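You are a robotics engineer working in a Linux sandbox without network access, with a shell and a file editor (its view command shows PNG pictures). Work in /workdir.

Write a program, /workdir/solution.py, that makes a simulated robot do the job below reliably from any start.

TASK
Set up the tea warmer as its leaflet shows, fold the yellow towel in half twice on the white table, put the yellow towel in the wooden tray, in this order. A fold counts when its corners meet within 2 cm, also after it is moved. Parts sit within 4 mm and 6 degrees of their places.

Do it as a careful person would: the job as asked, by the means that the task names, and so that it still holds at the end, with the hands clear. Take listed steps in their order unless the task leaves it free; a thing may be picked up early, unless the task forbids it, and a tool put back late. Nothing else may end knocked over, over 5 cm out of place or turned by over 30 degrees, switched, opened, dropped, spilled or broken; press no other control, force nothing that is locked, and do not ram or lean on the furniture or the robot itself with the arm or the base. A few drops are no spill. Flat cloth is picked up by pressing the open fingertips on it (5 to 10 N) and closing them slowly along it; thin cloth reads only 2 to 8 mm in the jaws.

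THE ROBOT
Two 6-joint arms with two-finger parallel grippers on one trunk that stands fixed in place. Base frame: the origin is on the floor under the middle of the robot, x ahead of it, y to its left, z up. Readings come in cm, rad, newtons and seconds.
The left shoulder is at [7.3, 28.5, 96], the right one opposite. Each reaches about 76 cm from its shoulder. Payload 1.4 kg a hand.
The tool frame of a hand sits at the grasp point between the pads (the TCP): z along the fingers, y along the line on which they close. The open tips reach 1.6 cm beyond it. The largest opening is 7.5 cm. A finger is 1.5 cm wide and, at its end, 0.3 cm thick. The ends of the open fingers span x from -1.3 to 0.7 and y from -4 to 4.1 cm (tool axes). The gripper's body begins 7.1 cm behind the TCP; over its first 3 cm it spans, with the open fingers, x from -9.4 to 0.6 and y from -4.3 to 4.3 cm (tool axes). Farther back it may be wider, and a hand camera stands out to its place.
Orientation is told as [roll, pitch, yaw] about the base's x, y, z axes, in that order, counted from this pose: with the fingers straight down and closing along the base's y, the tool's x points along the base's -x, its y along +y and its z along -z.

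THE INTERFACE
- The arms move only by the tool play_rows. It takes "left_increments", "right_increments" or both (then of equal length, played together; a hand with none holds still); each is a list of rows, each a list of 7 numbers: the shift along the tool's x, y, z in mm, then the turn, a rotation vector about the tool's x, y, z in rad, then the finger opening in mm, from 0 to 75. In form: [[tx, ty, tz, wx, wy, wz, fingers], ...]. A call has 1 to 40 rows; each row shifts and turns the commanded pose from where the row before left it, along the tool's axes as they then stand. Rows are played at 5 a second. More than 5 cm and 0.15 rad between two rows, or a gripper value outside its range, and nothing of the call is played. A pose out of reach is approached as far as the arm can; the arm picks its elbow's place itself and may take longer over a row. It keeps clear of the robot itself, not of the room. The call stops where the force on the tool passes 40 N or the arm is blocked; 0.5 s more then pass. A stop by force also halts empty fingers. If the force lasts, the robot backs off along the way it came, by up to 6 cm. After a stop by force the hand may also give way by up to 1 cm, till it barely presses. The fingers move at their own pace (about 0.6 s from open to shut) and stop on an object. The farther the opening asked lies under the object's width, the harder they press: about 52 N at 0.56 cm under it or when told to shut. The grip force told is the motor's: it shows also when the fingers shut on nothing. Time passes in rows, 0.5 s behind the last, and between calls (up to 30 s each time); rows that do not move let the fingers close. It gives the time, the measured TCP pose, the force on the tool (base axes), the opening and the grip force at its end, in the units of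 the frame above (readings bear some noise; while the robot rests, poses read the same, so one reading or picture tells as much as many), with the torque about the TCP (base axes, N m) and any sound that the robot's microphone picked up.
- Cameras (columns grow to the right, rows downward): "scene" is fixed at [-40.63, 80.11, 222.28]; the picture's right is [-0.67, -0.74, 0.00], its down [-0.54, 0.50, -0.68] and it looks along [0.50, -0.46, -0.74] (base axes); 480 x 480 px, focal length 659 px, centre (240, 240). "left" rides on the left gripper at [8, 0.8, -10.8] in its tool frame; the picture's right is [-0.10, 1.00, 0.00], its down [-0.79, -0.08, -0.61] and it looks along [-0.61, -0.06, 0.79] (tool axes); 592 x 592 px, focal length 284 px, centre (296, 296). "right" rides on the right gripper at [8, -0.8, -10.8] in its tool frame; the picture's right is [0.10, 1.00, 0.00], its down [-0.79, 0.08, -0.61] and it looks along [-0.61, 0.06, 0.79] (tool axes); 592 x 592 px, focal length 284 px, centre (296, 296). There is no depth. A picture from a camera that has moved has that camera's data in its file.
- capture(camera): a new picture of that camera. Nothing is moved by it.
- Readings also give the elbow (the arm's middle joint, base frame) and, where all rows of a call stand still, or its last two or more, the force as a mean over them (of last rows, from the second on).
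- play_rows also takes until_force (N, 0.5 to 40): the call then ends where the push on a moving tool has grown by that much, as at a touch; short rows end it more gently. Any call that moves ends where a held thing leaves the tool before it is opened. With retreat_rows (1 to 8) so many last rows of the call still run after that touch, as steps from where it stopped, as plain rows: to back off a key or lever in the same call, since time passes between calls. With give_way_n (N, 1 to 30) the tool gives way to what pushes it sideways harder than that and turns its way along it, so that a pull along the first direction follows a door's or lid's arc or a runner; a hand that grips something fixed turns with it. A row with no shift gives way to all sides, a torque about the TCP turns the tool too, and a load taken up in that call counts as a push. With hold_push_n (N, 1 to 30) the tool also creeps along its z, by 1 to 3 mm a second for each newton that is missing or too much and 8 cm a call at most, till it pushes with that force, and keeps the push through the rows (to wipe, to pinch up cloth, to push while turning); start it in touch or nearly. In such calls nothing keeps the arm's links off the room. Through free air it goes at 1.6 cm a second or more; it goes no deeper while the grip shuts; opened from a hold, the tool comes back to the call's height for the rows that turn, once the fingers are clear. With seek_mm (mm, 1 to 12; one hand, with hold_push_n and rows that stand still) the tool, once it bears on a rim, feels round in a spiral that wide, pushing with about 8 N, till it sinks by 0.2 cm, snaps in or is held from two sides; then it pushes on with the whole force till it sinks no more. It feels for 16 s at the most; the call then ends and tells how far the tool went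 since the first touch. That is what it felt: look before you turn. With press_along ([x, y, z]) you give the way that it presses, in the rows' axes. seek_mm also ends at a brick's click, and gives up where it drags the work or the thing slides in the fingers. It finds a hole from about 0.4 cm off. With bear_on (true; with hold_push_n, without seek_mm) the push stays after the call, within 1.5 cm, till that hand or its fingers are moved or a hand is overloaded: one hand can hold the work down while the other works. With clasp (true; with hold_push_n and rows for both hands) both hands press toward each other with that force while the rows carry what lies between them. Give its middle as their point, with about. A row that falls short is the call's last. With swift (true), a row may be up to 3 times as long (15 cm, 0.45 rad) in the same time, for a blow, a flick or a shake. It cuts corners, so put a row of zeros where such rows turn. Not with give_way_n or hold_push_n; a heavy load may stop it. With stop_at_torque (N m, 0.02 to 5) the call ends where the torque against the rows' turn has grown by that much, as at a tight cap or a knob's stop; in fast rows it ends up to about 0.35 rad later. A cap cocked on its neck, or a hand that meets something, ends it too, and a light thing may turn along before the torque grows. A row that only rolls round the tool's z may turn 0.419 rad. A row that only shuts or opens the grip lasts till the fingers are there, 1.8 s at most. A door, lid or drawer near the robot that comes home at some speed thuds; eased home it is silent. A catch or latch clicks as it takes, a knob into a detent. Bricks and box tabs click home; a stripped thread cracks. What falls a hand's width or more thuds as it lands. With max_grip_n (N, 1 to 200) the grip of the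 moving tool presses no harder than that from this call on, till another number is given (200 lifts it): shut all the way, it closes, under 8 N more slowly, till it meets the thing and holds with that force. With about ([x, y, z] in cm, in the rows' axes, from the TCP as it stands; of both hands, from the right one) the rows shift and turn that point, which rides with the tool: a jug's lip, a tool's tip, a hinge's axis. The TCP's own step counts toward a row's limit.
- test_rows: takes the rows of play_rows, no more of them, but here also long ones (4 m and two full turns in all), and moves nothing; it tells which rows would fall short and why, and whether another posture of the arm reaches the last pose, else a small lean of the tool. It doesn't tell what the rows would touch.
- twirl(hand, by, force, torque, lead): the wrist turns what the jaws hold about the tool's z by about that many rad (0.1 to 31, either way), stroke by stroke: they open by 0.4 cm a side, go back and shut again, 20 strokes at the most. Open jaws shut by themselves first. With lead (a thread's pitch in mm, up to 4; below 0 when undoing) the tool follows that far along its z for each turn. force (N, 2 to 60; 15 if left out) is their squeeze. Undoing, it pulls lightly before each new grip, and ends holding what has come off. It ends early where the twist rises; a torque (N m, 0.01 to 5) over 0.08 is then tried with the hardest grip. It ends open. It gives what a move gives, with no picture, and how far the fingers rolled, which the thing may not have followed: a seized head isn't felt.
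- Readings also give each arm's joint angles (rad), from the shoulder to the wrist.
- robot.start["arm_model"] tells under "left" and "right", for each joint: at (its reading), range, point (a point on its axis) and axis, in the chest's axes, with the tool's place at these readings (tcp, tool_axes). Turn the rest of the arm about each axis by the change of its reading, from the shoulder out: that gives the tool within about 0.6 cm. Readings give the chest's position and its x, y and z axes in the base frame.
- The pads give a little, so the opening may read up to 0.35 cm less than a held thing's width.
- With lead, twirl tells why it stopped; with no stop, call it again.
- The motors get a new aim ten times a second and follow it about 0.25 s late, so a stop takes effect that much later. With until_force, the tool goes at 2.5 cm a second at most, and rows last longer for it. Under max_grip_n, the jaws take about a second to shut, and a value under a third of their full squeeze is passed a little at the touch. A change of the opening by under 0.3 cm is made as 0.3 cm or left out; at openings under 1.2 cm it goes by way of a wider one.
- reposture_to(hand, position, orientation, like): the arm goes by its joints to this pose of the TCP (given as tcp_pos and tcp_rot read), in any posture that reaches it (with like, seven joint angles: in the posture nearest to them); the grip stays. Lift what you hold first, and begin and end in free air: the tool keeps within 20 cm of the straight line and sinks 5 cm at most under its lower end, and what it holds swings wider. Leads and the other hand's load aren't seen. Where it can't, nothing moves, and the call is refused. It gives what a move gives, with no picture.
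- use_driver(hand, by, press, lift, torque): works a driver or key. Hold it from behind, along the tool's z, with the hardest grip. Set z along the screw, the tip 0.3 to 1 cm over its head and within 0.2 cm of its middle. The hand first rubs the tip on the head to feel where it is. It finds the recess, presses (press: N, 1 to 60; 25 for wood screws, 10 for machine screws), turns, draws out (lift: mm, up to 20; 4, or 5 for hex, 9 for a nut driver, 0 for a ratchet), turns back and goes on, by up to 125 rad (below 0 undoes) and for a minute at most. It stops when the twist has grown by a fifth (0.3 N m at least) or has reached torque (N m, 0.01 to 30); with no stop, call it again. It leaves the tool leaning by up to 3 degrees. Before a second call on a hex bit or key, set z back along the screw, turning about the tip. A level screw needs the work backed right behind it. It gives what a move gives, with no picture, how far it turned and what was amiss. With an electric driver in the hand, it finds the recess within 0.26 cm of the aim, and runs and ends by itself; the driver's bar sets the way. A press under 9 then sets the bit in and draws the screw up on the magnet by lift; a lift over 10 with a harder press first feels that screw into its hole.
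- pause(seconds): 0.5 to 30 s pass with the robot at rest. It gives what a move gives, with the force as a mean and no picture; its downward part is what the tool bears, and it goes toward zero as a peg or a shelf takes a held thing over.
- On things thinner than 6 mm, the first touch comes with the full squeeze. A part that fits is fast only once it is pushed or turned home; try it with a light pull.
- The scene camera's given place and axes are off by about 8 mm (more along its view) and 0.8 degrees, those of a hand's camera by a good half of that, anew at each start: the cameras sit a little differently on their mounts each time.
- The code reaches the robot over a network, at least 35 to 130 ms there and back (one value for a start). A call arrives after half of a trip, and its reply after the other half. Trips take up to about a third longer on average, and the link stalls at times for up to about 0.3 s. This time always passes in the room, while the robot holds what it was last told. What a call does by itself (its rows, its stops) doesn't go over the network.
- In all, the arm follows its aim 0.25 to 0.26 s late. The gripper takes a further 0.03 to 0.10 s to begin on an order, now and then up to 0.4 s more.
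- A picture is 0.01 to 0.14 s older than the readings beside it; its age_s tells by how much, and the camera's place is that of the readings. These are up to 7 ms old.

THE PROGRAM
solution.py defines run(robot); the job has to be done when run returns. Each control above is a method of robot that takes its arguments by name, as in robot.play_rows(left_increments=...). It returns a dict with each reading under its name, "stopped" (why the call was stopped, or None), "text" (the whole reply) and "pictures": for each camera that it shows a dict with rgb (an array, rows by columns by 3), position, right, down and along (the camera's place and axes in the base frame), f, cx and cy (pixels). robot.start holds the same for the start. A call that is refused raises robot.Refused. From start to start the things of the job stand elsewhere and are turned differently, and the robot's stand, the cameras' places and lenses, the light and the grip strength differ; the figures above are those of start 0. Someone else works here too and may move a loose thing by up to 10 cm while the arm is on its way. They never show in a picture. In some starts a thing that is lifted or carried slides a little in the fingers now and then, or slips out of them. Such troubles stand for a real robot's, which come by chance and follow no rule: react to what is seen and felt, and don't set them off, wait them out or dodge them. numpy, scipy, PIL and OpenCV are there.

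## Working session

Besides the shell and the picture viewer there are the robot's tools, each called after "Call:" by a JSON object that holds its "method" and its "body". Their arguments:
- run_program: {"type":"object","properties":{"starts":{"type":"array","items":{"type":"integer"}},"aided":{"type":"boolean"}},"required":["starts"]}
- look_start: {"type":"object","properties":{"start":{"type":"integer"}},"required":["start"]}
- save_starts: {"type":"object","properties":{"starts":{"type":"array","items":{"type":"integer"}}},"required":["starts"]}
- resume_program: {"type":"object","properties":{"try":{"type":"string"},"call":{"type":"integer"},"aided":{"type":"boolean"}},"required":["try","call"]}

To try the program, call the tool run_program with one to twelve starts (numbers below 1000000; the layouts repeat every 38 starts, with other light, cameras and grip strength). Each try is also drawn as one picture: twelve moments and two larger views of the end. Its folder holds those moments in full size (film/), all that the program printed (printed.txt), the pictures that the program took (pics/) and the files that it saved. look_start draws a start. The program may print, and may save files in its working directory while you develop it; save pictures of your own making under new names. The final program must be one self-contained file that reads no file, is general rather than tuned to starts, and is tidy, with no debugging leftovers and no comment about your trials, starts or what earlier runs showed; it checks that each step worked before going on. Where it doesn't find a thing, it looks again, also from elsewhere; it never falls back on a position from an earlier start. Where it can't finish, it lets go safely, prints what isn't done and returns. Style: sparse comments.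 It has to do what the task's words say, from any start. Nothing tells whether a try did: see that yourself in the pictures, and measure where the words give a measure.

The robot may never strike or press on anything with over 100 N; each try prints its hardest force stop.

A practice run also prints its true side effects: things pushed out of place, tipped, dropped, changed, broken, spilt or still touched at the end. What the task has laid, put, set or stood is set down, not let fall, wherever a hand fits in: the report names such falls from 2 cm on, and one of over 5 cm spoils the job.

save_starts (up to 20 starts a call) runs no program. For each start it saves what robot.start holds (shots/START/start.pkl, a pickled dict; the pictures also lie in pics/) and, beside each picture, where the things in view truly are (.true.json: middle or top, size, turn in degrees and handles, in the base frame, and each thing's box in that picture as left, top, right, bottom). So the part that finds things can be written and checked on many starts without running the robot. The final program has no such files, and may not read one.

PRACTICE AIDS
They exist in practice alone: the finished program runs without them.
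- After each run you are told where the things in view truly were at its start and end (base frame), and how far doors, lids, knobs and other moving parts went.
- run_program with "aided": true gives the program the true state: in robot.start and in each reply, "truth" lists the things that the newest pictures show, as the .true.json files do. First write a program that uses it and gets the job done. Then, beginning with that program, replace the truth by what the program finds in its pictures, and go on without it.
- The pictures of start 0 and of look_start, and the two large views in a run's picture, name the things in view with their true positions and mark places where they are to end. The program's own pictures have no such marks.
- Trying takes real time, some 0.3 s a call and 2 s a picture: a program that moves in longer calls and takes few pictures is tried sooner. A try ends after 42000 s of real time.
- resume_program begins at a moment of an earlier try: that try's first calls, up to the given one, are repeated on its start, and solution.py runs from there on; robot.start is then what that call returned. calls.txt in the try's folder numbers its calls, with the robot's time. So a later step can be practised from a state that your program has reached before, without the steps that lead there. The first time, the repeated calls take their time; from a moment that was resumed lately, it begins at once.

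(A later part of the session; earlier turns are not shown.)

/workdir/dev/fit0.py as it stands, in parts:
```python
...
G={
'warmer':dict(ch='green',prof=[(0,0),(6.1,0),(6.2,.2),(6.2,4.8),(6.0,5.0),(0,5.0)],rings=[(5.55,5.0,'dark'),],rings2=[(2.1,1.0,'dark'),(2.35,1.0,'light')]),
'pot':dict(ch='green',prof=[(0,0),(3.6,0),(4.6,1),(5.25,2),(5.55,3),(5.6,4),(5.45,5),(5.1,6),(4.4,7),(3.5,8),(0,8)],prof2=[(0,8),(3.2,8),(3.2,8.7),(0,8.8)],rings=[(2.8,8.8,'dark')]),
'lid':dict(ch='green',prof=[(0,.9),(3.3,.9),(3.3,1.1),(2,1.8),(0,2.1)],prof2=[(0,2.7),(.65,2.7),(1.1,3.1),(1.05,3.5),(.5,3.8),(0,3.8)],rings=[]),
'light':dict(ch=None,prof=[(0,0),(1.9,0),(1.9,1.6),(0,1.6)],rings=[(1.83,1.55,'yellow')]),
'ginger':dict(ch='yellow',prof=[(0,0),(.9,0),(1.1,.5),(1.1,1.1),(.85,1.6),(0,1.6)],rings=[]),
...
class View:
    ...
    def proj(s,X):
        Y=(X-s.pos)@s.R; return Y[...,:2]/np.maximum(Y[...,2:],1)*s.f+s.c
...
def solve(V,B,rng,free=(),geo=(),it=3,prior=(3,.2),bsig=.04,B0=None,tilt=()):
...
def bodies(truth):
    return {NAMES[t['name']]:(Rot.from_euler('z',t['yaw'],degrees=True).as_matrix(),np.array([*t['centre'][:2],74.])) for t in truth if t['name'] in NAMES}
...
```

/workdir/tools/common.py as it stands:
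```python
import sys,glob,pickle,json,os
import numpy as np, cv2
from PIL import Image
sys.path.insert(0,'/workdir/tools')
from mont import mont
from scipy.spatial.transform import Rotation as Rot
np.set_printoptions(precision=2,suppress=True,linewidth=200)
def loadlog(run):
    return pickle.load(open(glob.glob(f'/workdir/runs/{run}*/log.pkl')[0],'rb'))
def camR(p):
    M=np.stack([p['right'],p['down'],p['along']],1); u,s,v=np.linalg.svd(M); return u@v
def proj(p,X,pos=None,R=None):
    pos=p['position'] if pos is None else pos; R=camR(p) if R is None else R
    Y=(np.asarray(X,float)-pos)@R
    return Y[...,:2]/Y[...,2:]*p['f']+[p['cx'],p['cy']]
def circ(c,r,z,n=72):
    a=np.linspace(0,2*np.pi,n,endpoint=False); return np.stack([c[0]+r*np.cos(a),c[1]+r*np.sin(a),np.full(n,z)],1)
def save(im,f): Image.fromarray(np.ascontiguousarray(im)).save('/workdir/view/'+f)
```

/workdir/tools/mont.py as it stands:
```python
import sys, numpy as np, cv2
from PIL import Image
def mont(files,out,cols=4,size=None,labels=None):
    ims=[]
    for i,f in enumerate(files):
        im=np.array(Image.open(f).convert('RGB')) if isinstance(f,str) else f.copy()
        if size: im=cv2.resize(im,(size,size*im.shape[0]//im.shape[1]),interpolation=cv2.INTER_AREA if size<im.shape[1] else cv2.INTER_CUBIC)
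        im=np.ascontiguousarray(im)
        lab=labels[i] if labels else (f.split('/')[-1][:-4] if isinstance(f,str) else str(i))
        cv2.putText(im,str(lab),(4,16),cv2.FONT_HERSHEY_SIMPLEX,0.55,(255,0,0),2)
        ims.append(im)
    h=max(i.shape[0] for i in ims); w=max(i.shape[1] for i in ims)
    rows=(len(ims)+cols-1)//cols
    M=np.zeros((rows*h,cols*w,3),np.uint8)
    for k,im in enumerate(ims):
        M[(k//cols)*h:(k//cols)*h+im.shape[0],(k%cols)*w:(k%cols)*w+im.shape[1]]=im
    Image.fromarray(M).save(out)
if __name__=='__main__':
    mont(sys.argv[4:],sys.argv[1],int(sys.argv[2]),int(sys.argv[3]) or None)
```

View /workdir/view/a.png

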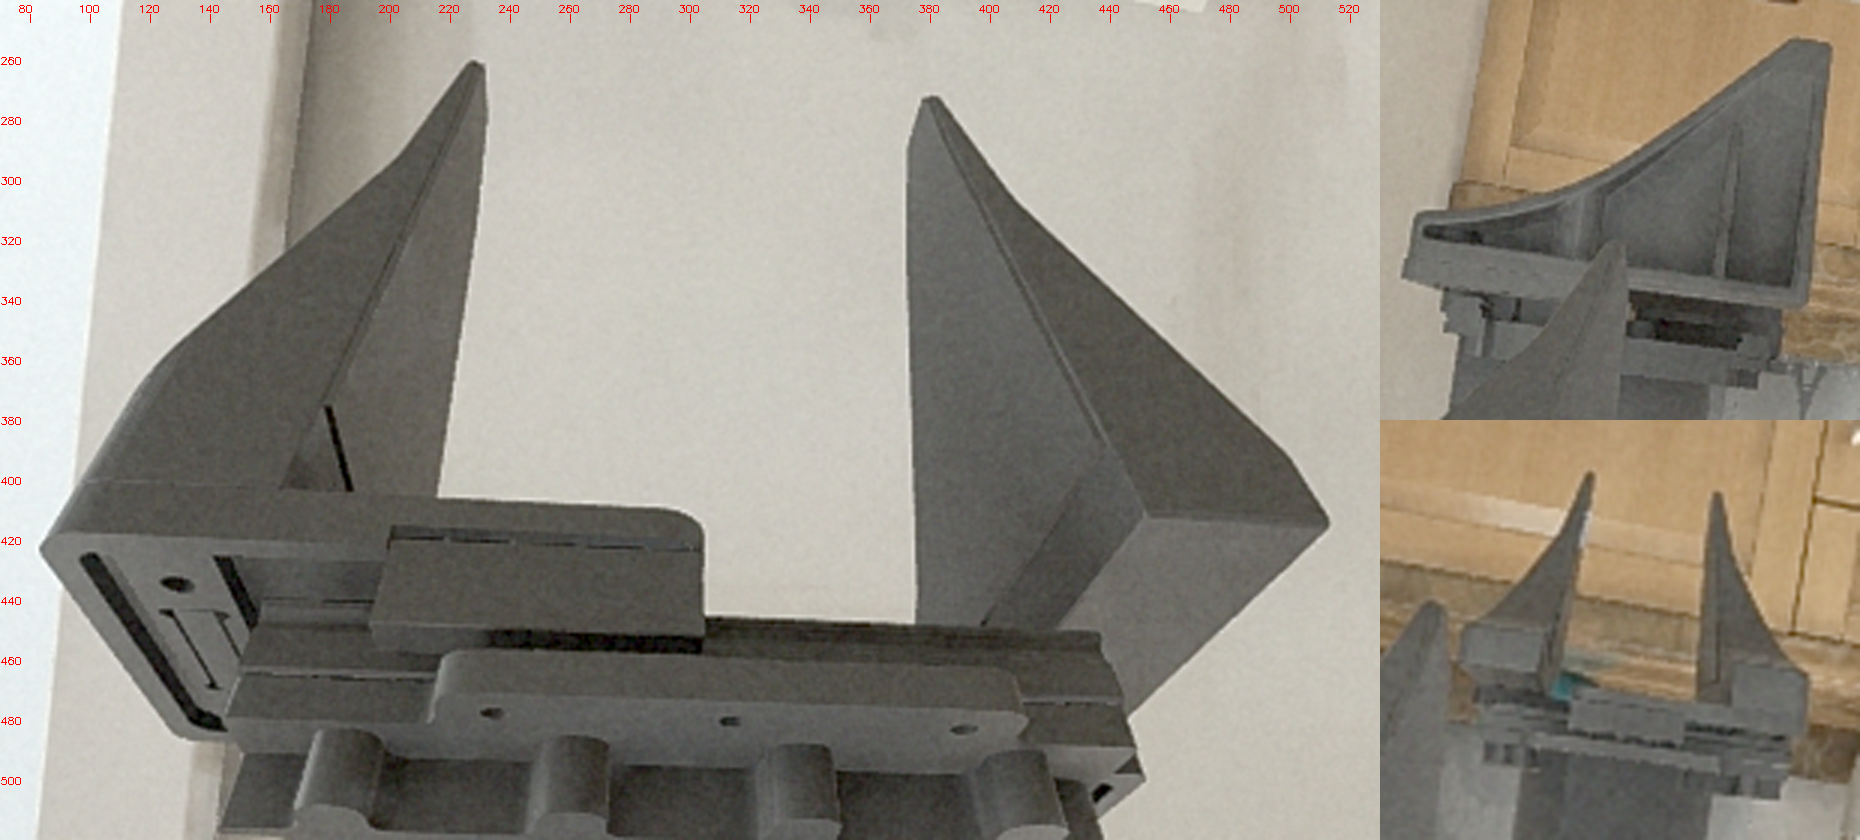

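```bash
cd /workdir/dev && cat > f1.py <<'E'
import sys; sys.path.insert(0,'/workdir/tools')
from common import *
from scipy.optimize import least_squares
R0=np.diag([-1.,1,-1])
def rel(p,l,h):
    R=Rot.from_euler('xyz',l[h+'_tcp_rot']).as_matrix()@R0
    return R.T@(p['position']-l[h+'_tcp_pos']),R.T@camR(p)
for h in('right','left'):
    X=[rel(r['pictures'][c],l,c) for s in(2,8,12,34) for c,r,l in pickle.load(open(f'../runs/007_start{s}/log.pkl','rb'))[1:] if c==h]
    t=np.array([x[0] for x in X]); rr=Rot.from_matrix([x[1] for x in X]); print(h,t.mean(0).round(3).tolist(),t.std(0).round(3).tolist(),rr.mean().as_rotvec().round(4).tolist(),np.degrees((rr*rr.mean().inv()).as_rotvec().std(0)))
    if h=='right': tR,RR=t.mean(0),rr.mean().as_matrix()
    else: tL,RL=t.mean(0),rr.mean().as_matrix()
def bp(u,ax,val):
    d=RR@np.r_[(np.array(u)-296)/284,1]; return tR+d*(val-tR[ax])/d[ax]
for u in[(228,260),(203,291),(124,360),(84,421),(382,272),(408,305),(498,391),(513,413),(452,411)]: print(u,bp(u,0,.55))
for u in[(231,262),(232,280),(216,403)]: print(u,bp(u,1,-3.75))
for u in[(378,273),(372,290),(375,445)]: print(u,bp(u,1,3.75))
pickle.dump(dict(right=(tR,RR),left=(tL,RL)),open('nom.pkl','wb'))
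ims=[pickle.load(open(f'../shots/{s}/start.pkl','rb'))['pictures'][h]['rgb'][220:480,60:540] for s in range(6) for h in('left','right')]
mont(ims,'../view/a.png',4,None)
E
python3 f1.py
```

```text
right [8.021, -0.865, -10.799] [0.027, 0.032, 0.029] [-0.5342, -0.4836, 1.4157] [0.09 0.09 0.06]
left [8.041, 0.825, -10.712] [0.02, 0.018, 0.029] [-0.4964, -0.5465, 1.602] [0.09 0.08 0.05]
(228, 260) [ 0.55 -3.5   1.37]
(203, 291) [ 0.55 -4.05 -1.25]
(124, 360) [ 0.55 -5.51 -5.03]
(84, 421) [ 0.55 -5.58 -7.01]
(382, 272) [0.55 4.3  1.46]
(408, 305) [ 0.55  4.84 -1.13]
(498, 391) [ 0.55  6.52 -5.36]
(513, 413) [ 0.55  6.54 -6.12]
(452, 411) [ 0.55  4.58 -6.17]
(231, 262) [-0.75 -3.75  3.3 ]
(232, 280) [-2.03 -3.75  3.33]
(216, 403) [-6.05 -3.75 -2.35]
(378, 273) [1.02 3.75 0.56]
(372, 290) [-0.03  3.75  0.61]
(375, 445) [-4.16  3.75 -5.06]
```

View /workdir/view/a.png

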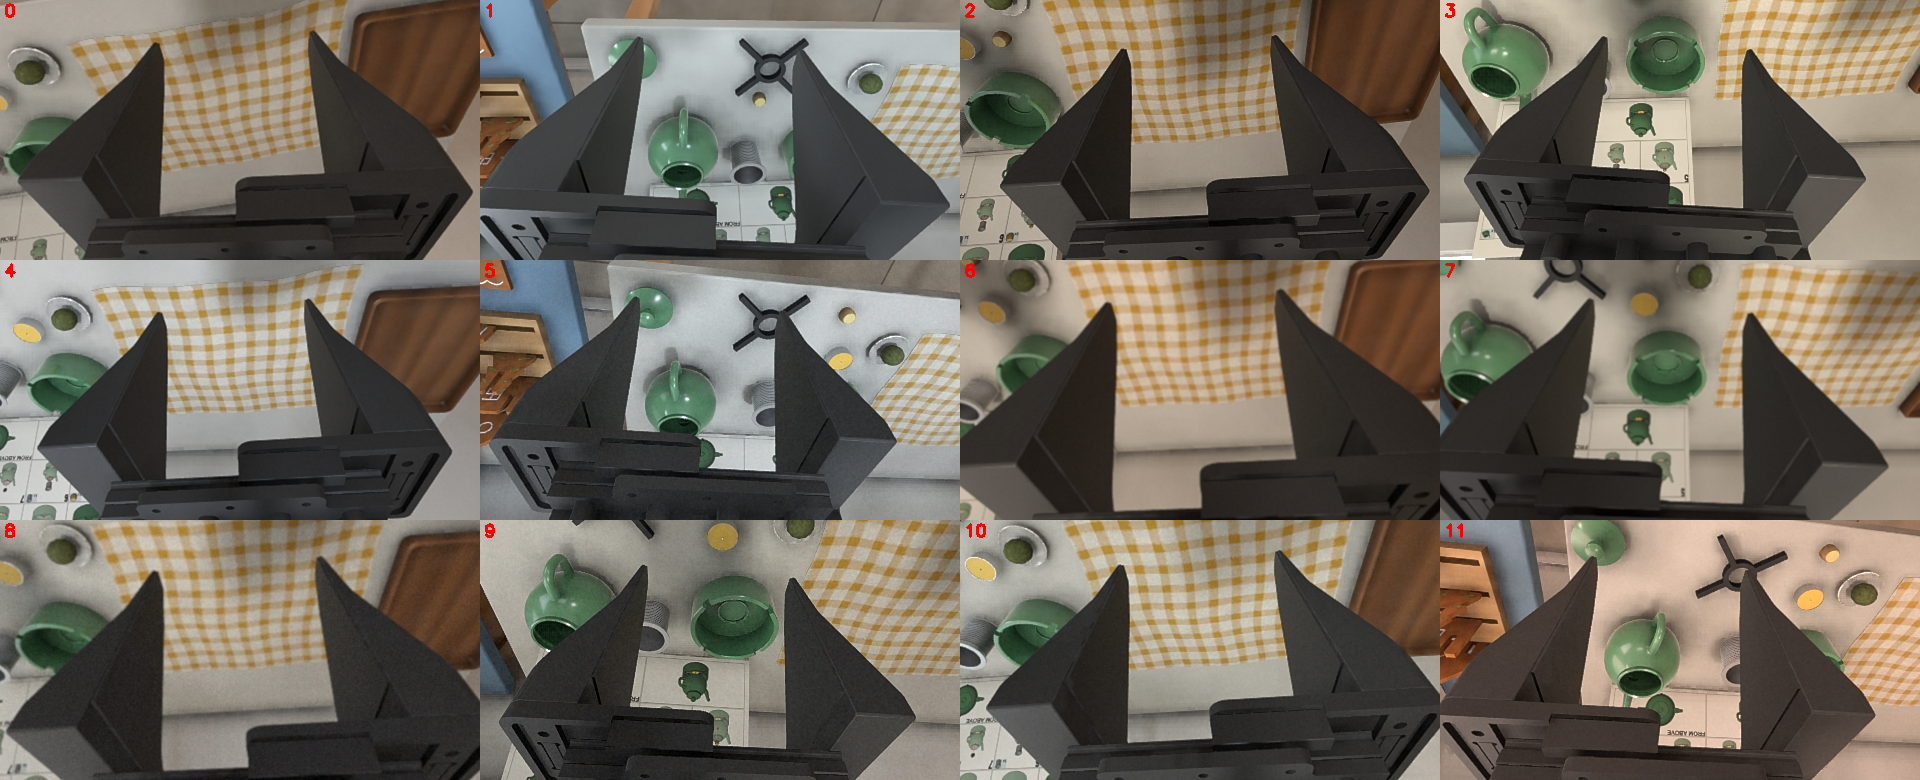

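```bash
cd /workdir/dev && cat > f2.py <<'E'
import sys; sys.path.insert(0,'/workdir/tools')
from common import *
nom=pickle.load(open('nom.pkl','rb'))
S=np.array([[.55,2.3,-5.2],[.55,.7,-1.2],[.55,.17,1.55],[.4,0,1.6],[-.4,0,1.6],[-4.6,0,-3.5]])
def pts(S,w):
    P=[];W=[];T=[]
    for s in(1,-1):
        for j,n in enumerate((12,12,2,4,22)):
            for a in(np.arange(n)+.5)/n*.9+.05:
                p=S[j]*(1-a)+S[j+1]*a; P.append([p[0],s*(p[1]+w/2),p[2]]); T.append((S[j+1]-S[j])*[1,s,1]*s); W.append((j,a,s))
    return np.array(P),np.array(T),W
pics=[]
for s in range(38):
    d=pickle.load(open(f'../shots/{s}/start.pkl','rb'))
    for h in('left','right'): pics.append(((s,h),d['pictures'][h]['rgb'],7.5))
for c,r,l in loadlog('006')[:5]: pics.append(((17,'right'),r['pictures'][c]['rgb'],l['right_width'])); print(l['right_width'])
cams={k:[nom[k[1]][0].copy(),nom[k[1]][1].copy()] for k,_,_ in pics}; keys=list(cams)
ims=[np.log(cv2.GaussianBlur(im.astype(np.float32).max(2),(0,0),.7)+40) for _,im,_ in pics]
lin=[cv2.GaussianBlur(im.astype(np.float32).mean(2),(0,0),.7) for _,im,_ in pics]
def pr(X,c): Y=(X-c[0])@c[1]; return Y[:,:2]/Y[:,2:]*284+296,Y
for it,rng in enumerate([18,18,14,10,6,4,3,3,3,2,2,2,2,2,2]):
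    n=6*len(keys)+18; H=np.zeros((n,n)); r=np.zeros(n); es=[]
    for (k,_,w),im,li in zip(pics,ims,lin):
        c=cams[k]; P,T,W=pts(S,w); u,Y=pr(P,c); d=pr(P+.01*T,c)[0]-u; nr=np.stack([d[:,1],-d[:,0]],1); nr/=np.linalg.norm(nr,axis=1)[:,None]; nr*=np.sign(nr[0,0])
        s=np.arange(-rng-2,rng+2.1,.5); Q=(u[:,None]+s[None,:,None]*nr[:,None]-.5).astype(np.float32); f=cv2.remap(im if rng>4 else li/100,Q[...,0],Q[...,1],cv2.INTER_LINEAR); g=f[:,4:]-f[:,:-4]; ss=s[2:-2]
        j=np.clip(g.argmax(1),1,len(ss)-2); I=np.arange(len(j)); a,b,cc=g[I,j-1],g[I,j],g[I,j+1]; e=ss[j]+.5*np.clip(.5*(a-cc)/np.minimum(a-2*b+cc,-1e-6),-1,1)
        wt=(b>.12)/(1+(e/max(.5,rng/2.5))**2)**2/.3**2; es.append(np.median(abs(e)))
        A=(np.c_[nr,-(nr*Y[:,:2]).sum(1)/Y[:,2]]*284/Y[:,2:])@c[1].T; J=np.zeros((len(P),n)); o=6*keys.index(k)
        J[:,o:o+3]=-A; J[:,o+3:o+6]=-np.cross(P-c[0],A)
        if it>3:
            for i,(j,a,s) in enumerate(W): J[i,n-18+3*j:n-15+3*j]=A[i]*[1,s,1]*(1-a); J[i,n-15+3*j:n-12+3*j or None]=A[i]*[1,s,1]*a
        H+=J.T@(J*wt[:,None]); r+=J.T@(wt*e)
    for i,k in enumerate(keys):
        pw=np.repeat([1/.27**2,1/.005**2],3); H[6*i:6*i+6,6*i:6*i+6]+=np.diag(pw); r[6*i:6*i+6]+=pw*np.r_[nom[k[1]][0]-cams[k][0],Rot.from_matrix(nom[k[1]][1]@cams[k][1].T).as_rotvec()]
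    pw=np.full((6,3),1/.2**2); pw[0,2]=pw[5,2]=1e6; pw[3:5,1]=1e6; H[n-18:,n-18:]+=np.diag(pw.ravel())
    x=np.linalg.solve(H,r)
    for i,k in enumerate(keys): cams[k][0]+=x[6*i:6*i+3]; cams[k][1]=Rot.from_rotvec(x[6*i+3:6*i+6]).as_matrix()@cams[k][1]
    S+=x[-18:].reshape(6,3)
print(np.round(es,2)); print(S.round(2).tolist())
for h in('left','right'):
    D=np.array([np.r_[cams[k][0]-nom[h][0],np.degrees(Rot.from_matrix(cams[k][1]@nom[h][1].T).as_rotvec())] for k in keys if k[1]==h]); print(h,D.mean(0),D.std(0),abs(D).max(0))
for s in(2,8,12,34,17): print(s,cams[(s,'right')][0]-nom['right'][0],np.degrees(Rot.from_matrix(cams[(s,'right')][1]@nom['right'][1].T).as_rotvec()))
E
python3 f2.py
```

```text
7.49
6.0
4.48
3.0
1.48
[0.09 0.09 0.09 0.08 0.09 0.09 0.12 0.09 0.12 0.09 0.07 0.1  0.13 0.09 0.1  0.08 0.1  0.11 0.09 0.09 0.12 0.09 0.08 0.13 0.09 0.12 0.09 0.13 0.16 0.1  0.1  0.14 0.14 0.09 0.1  0.12 0.09 0.11 0.09
 0.1  0.13 0.09 0.1  0.14 0.09 0.1  0.09 0.08 0.12 0.07 0.11 0.12 0.14 0.12 0.12 0.09 0.09 0.1  0.1  0.08 0.1  0.11 0.09 0.09 0.11 0.1  0.11 0.13 0.09 0.1  0.11 0.14 0.09 0.08 0.14 0.09 0.1  0.12
 0.13 0.17 0.14]
[[0.74, 2.38, -5.2], [0.69, 0.76, -1.2], [0.68, 0.28, 1.55], [0.59, 0.01, 1.52], [-0.7, -0.02, 1.26], [-4.86, 0.22, -3.5]]
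left [-0.14 -0.01  0.04  0.05  0.03 -0.06] [0.39 0.23 0.42 0.25 0.29 0.22] [1.02 0.48 1.01 0.72 0.53 0.63]
right [ 0.14  0.03 -0.04  0.01 -0.02 -0.02] [0.33 0.3  0.46 0.24 0.25 0.2 ] [0.78 0.91 1.04 0.62 0.55 0.54]
2 [ 0.5   0.27 -0.76] [-0.14  0.19 -0.49]
8 [-0.12  0.25  0.27] [ 0.18 -0.11  0.14]
12 [ 0.03 -0.17 -0.14] [-0.38 -0.37 -0.07]
34 [ 0.45  0.37 -0.32] [0.24 0.52 0.14]
17 [ 0.37 -0.32 -0.09] [-0.01 -0.41  0.54]
```

```bash
cd /workdir/dev && df -h /workdir | tail -1 && cat > g1.py <<'E'
from fit0 import *
V,B,GG=pickle.load(open('a2.pkl','rb')); G.update(GG)
out=pickle.load(open('a3.pkl','rb'))
def plane(v,o,a,b,la,lb,s=40):
    A,Bb=np.meshgrid(np.arange(la[0],la[1],1/s),np.arange(lb[1],lb[0],-1/s)); X=o+A[...,None]*a+Bb[...,None]*b
    u=(v.proj(X)-.5).astype(np.float32); im=cv2.remap(v.rgb,u[...,0],u[...,1],cv2.INTER_CUBIC); im=np.clip((im/255.)**.75*255,0,255).astype(np.uint8)
    for x in range(int(np.ceil(la[0])),int(la[1])+1):
        for y in range(int(np.ceil(lb[0])),int(lb[1])+1):
            cv2.circle(im,(int((x-la[0])*s),int((lb[1]-y)*s)),2 if x%5==0 and y%5==0 else 1,(255,0,0),-1)
    return im
Z=np.array([0,0,1.]); ims=[]
R,t=B['pot']; ims.append(plane(V[3],t,R[:,0],Z,(-11,11),(-1,11)))
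for s,i in((2,14),(12,14),(34,10)):
    v=out[s][i]; Bs=bodies(v.last['truth']); L=pickle.load(open(f'../runs/007_start{s}/log.pkl','rb')); Bs=bodies([r for c,r,l in L if l['clock']==v.last['clock']][0]['truth'])
    R,t=Bs['pot']; t=t-R[:,0]*.18; ims.append(plane(v,t,R[:,0],Z,(-11,11),(-1,11)))
R,t=B['warmer']; a=plane(V[0],t+5*Z,R[:,0],R[:,1],(-7,7),(-7,7),34); 
R,t=B['lid']; d=t-V[3].pos; d[2]=0; d/=np.linalg.norm(d); b=plane(V[3],t,np.cross(d,Z),Z,(-4,4),(-1,5),50)
im=np.zeros((480,880,3),np.uint8); im[:a.shape[0],:a.shape[1]]=a; im[:300,480:880]=b; ims.append(im)
R,t=B['warmer']; v=V[3]; k=np.argmax([(v.pos-t)@x for x in(R[:,0],R[:,1],-R[:,0],-R[:,1])]); n=[R[:,0],R[:,1],-R[:,0],-R[:,1]][k]
a=plane(v,t+6.17*n,np.cross(Z,n),Z,(-2,2),(2,6),110)
R,t=B['infuser']; v=V[1]; d=t-v.pos; d[2]=0; d/=np.linalg.norm(d); b=plane(v,t,np.cross(d,Z),Z,(-4,4),(-1,7),55)
ims.append(np.hstack([a,b]))
mont(ims,'../view/a.png',2,None)
for s in out: print(s,[np.median(v.rgb[540:580,260:330].reshape(-1,3),0) for v in out[s][:6]])
E
python3 g1.py
```

```text
/dev/vda        252G  2.3G   79G   3% /
2 [array([44., 45., 46.]), array([26., 25., 23.]), array([25., 24., 23.]), array([31., 31., 31.]), array([35., 35., 36.]), array([39., 40., 41.])]
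8 [array([46., 43., 40.]), array([32., 30., 26.]), array([30., 27., 23.]), array([34., 30., 26.]), array([44., 42., 39.]), array([47., 45., 42.])]
12 [array([45., 46., 45.]), array([34., 33., 31.]), array([33., 32., 30.]), array([40., 39., 37.]), array([41., 41., 40.]), array([47., 47., 47.])]
34 [array([35., 32., 30.]), array([36., 34., 31.]), array([32., 29., 26.]), array([30., 27., 24.]), array([39., 36., 34.]), array([36., 34., 32.])]
```

View /workdir/view/a.png

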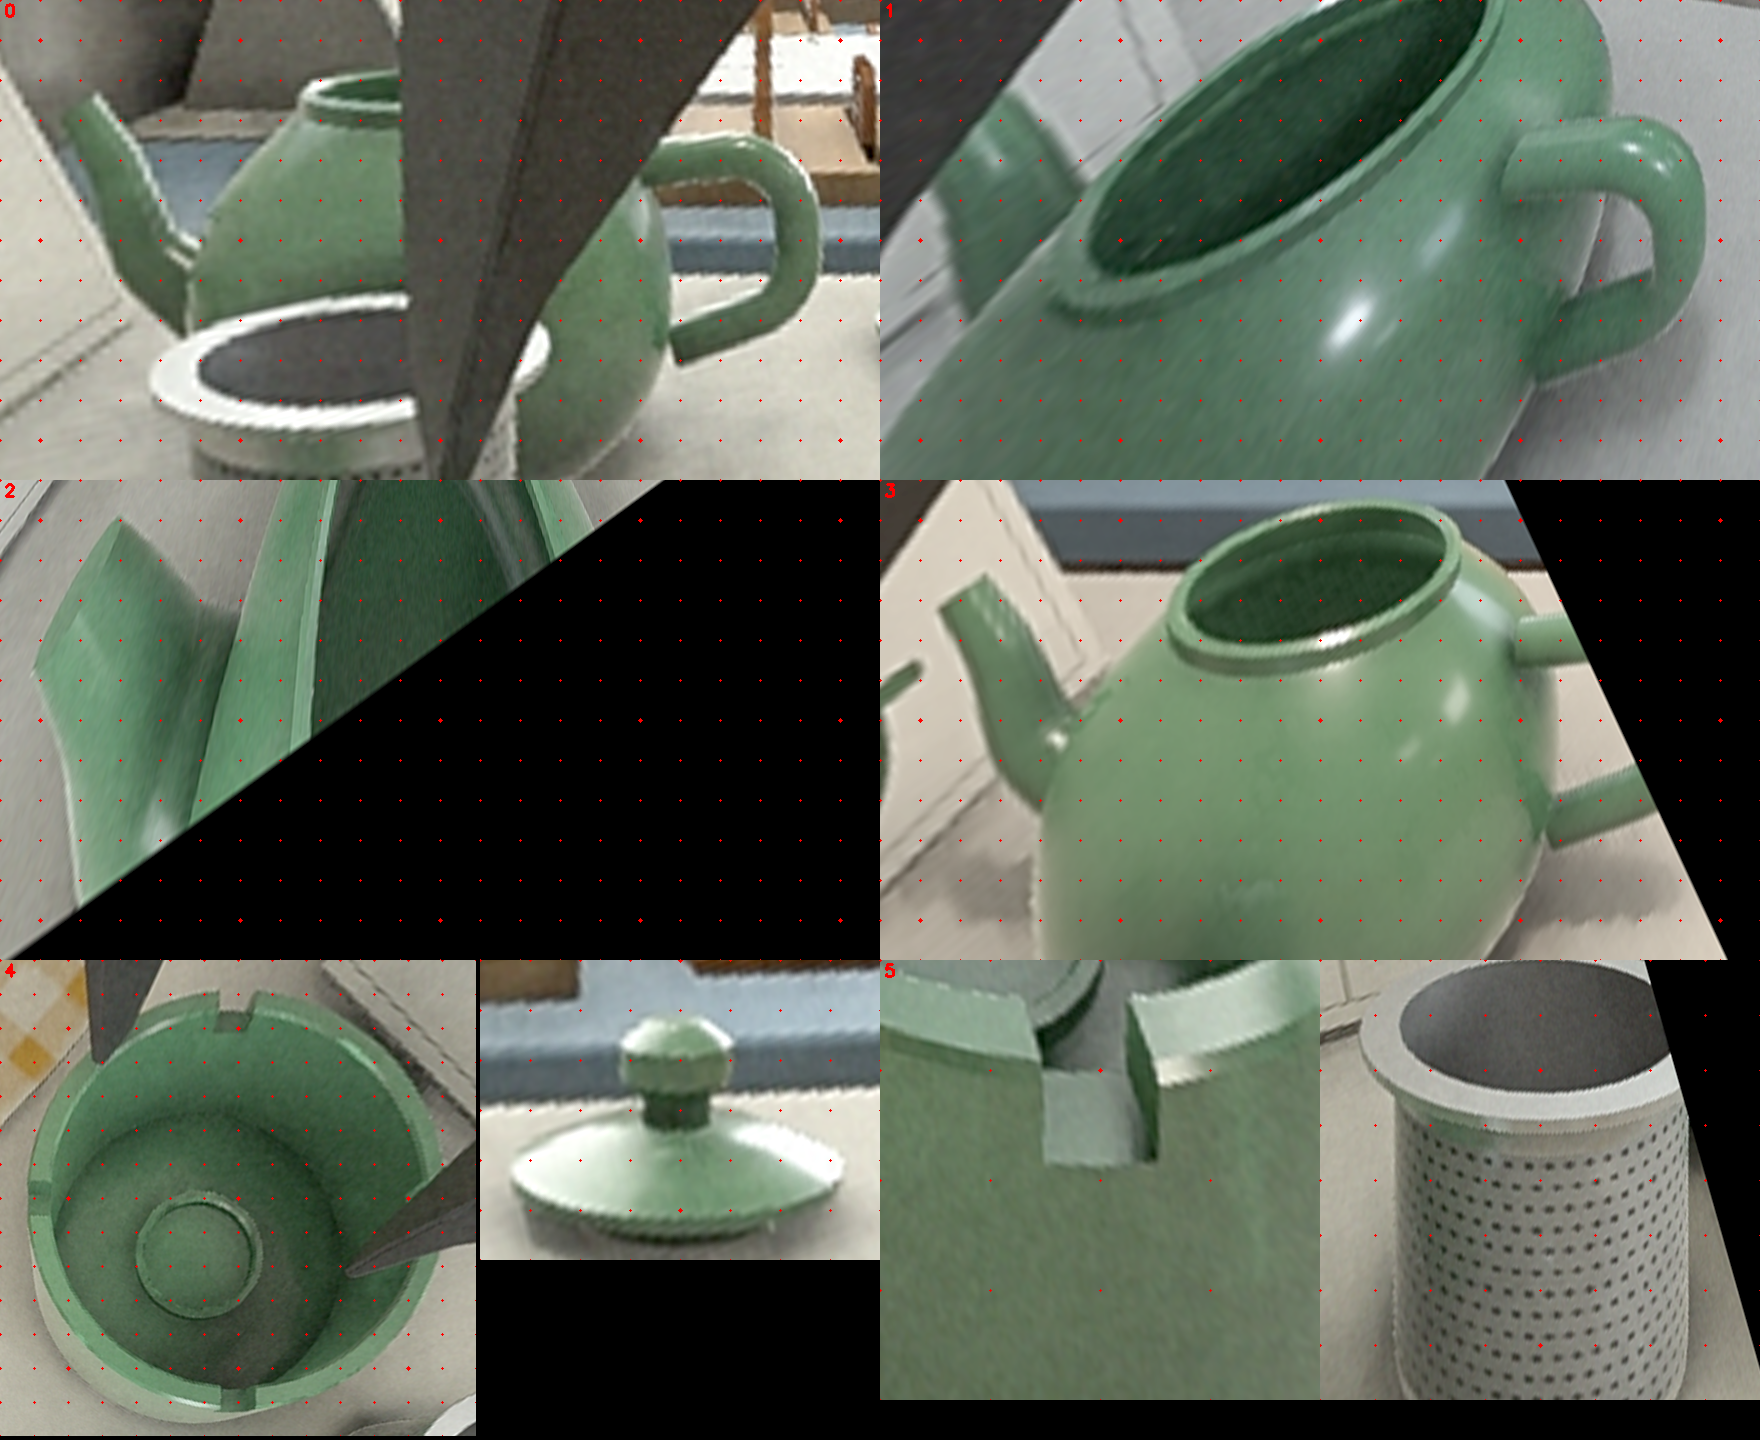

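```bash
cd /workdir; ls; ls dev tools runs; cat dev/lib0.py; cat tools/common.py; cat tools/mont.py
```

```text
dev
pics
runs
shots
solution.py
start0
tools
view
dev:
a1.pkl
a1.py
a2.pkl
a2.py
a3.pkl
a3.py
a4.py
f1.py
f2.py
fit0.py
g1.py
lib0.py
nom.pkl

runs:
002_start1
004_start17
005_start17
006_start17
007_start12
007_start2
007_start34
007_start8

tools:
common.py
mont.py
import numpy as np, time, pickle, os
from scipy.spatial.transform import Rotation as Rot
R0=np.diag([-1.,1.,-1.])
def rpy2R(r): return Rot.from_euler('xyz',r).as_matrix()@R0
def R2rpy(R): return Rot.from_matrix(R@R0).as_euler('xyz')
def down(yaw=0,pitch=0,roll=0): return rpy2R(np.radians([roll,pitch,yaw]))
class Bot:
    def __init__(s,robot):
        s.r=robot; s.last=robot.start; s.cmd={}; s.w={}; s.log=[]
        for h in('left','right'):
            s.cmd[h]=s.pose(h); s.w[h]=75.
    def pose(s,h): return np.array(s.last[h+'_tcp_pos'],float),rpy2R(s.last[h+'_tcp_rot'])
    def rows(s,h,p,R,w=None,v=3.,wv=.12,nmin=1):
        p0,Ra=s.cmd[h]; p=np.array(p,float)
        rv=Rot.from_matrix(Ra.T@R).as_rotvec()
        n=int(max(nmin,np.ceil(np.linalg.norm(p-p0)/v),np.ceil(np.linalg.norm(rv)/wv)))
        if w is not None: s.w[h]=w
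        out=[];Rc=Ra
        for i in range(n):
            out.append([float(x) for x in [*(Rc.T@(p-p0)/n*10),*(rv/n),s.w[h]]])
            Rc=Rc@Rot.from_rotvec(rv/n).as_matrix()
        s.cmd[h]=(p,R); return out
    def move(s,h,p,R=None,w=None,v=3.,wv=.12,nmin=1,**k):
        if R is None:R=s.cmd[h][1]
        rows=s.rows(h,p,R,w,v,wv,nmin)
        for i in range(0,len(rows),40):
            t=time.time()
            s.last=s.r.play_rows(**{h+'_increments':rows[i:i+40]},**k)
            pm,Rm=s.pose(h)
            print(h,'cmd',np.round(p,2),'err',np.round(pm-p,2),'rot',np.round(np.degrees(Rot.from_matrix(Rm@R.T).as_rotvec()),1),'F',s.last[h+'_force'],'w',s.last[h+'_width'],'q',s.last[h+'_joint angles'],s.last['stopped'],list(s.last.get('pictures',{})),'t',s.last['clock'],round(time.time()-t,1))
        return s.last
    def cap(s,c):
        r=s.r.capture(camera=c); s.log.append((c,r,dict(s.last))); return r
    def save(s): pickle.dump(s.log,open('log.pkl','wb'))
import sys,glob,pickle,json,os
import numpy as np, cv2
from PIL import Image
sys.path.insert(0,'/workdir/tools')
from mont import mont
from scipy.spatial.transform import Rotation as Rot
np.set_printoptions(precision=2,suppress=True,linewidth=200)
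def loadlog(run):
    return pickle.load(open(glob.glob(f'/workdir/runs/{run}*/log.pkl')[0],'rb'))
def camR(p):
    M=np.stack([p['right'],p['down'],p['along']],1); u,s,v=np.linalg.svd(M); return u@v
def proj(p,X,pos=None,R=None):
    pos=p['position'] if pos is None else pos; R=camR(p) if R is None else R
    Y=(np.asarray(X,float)-pos)@R
    return Y[...,:2]/Y[...,2:]*p['f']+[p['cx'],p['cy']]
def circ(c,r,z,n=72):
    a=np.linspace(0,2*np.pi,n,endpoint=False); return np.stack([c[0]+r*np.cos(a),c[1]+r*np.sin(a),np.full(n,z)],1)
def save(im,f): Image.fromarray(np.ascontiguousarray(im)).save('/workdir/view/'+f)
import sys, numpy as np, cv2
from PIL import Image
def mont(files,out,cols=4,size=None,labels=None):
    ims=[]
    for i,f in enumerate(files):
        im=np.array(Image.open(f).convert('RGB')) if isinstance(f,str) else f.copy()
        if size: im=cv2.resize(im,(size,size*im.shape[0]//im.shape[1]),interpolation=cv2.INTER_AREA if size<im.shape[1] else cv2.INTER_CUBIC)
        im=np.ascontiguousarray(im)
        lab=labels[i] if labels else (f.split('/')[-1][:-4] if isinstance(f,str) else str(i))
        cv2.putText(im,str(lab),(4,16),cv2.FONT_HERSHEY_SIMPLEX,0.55,(255,0,0),2)
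        ims.append(im)
    h=max(i.shape[0] for i in ims); w=max(i.shape[1] for i in ims)
    rows=(len(ims)+cols-1)//cols
    M=np.zeros((rows*h,cols*w,3),np.uint8)
    for k,im in enumerate(ims):
        M[(k//cols)*h:(k//cols)*h+im.shape[0],(k%cols)*w:(k%cols)*w+im.shape[1]]=im
    Image.fromarray(M).save(out)
if __name__=='__main__':
    mont(sys.argv[4:],sys.argv[1],int(sys.argv[2]),int(sys.argv[3]) or None)
```

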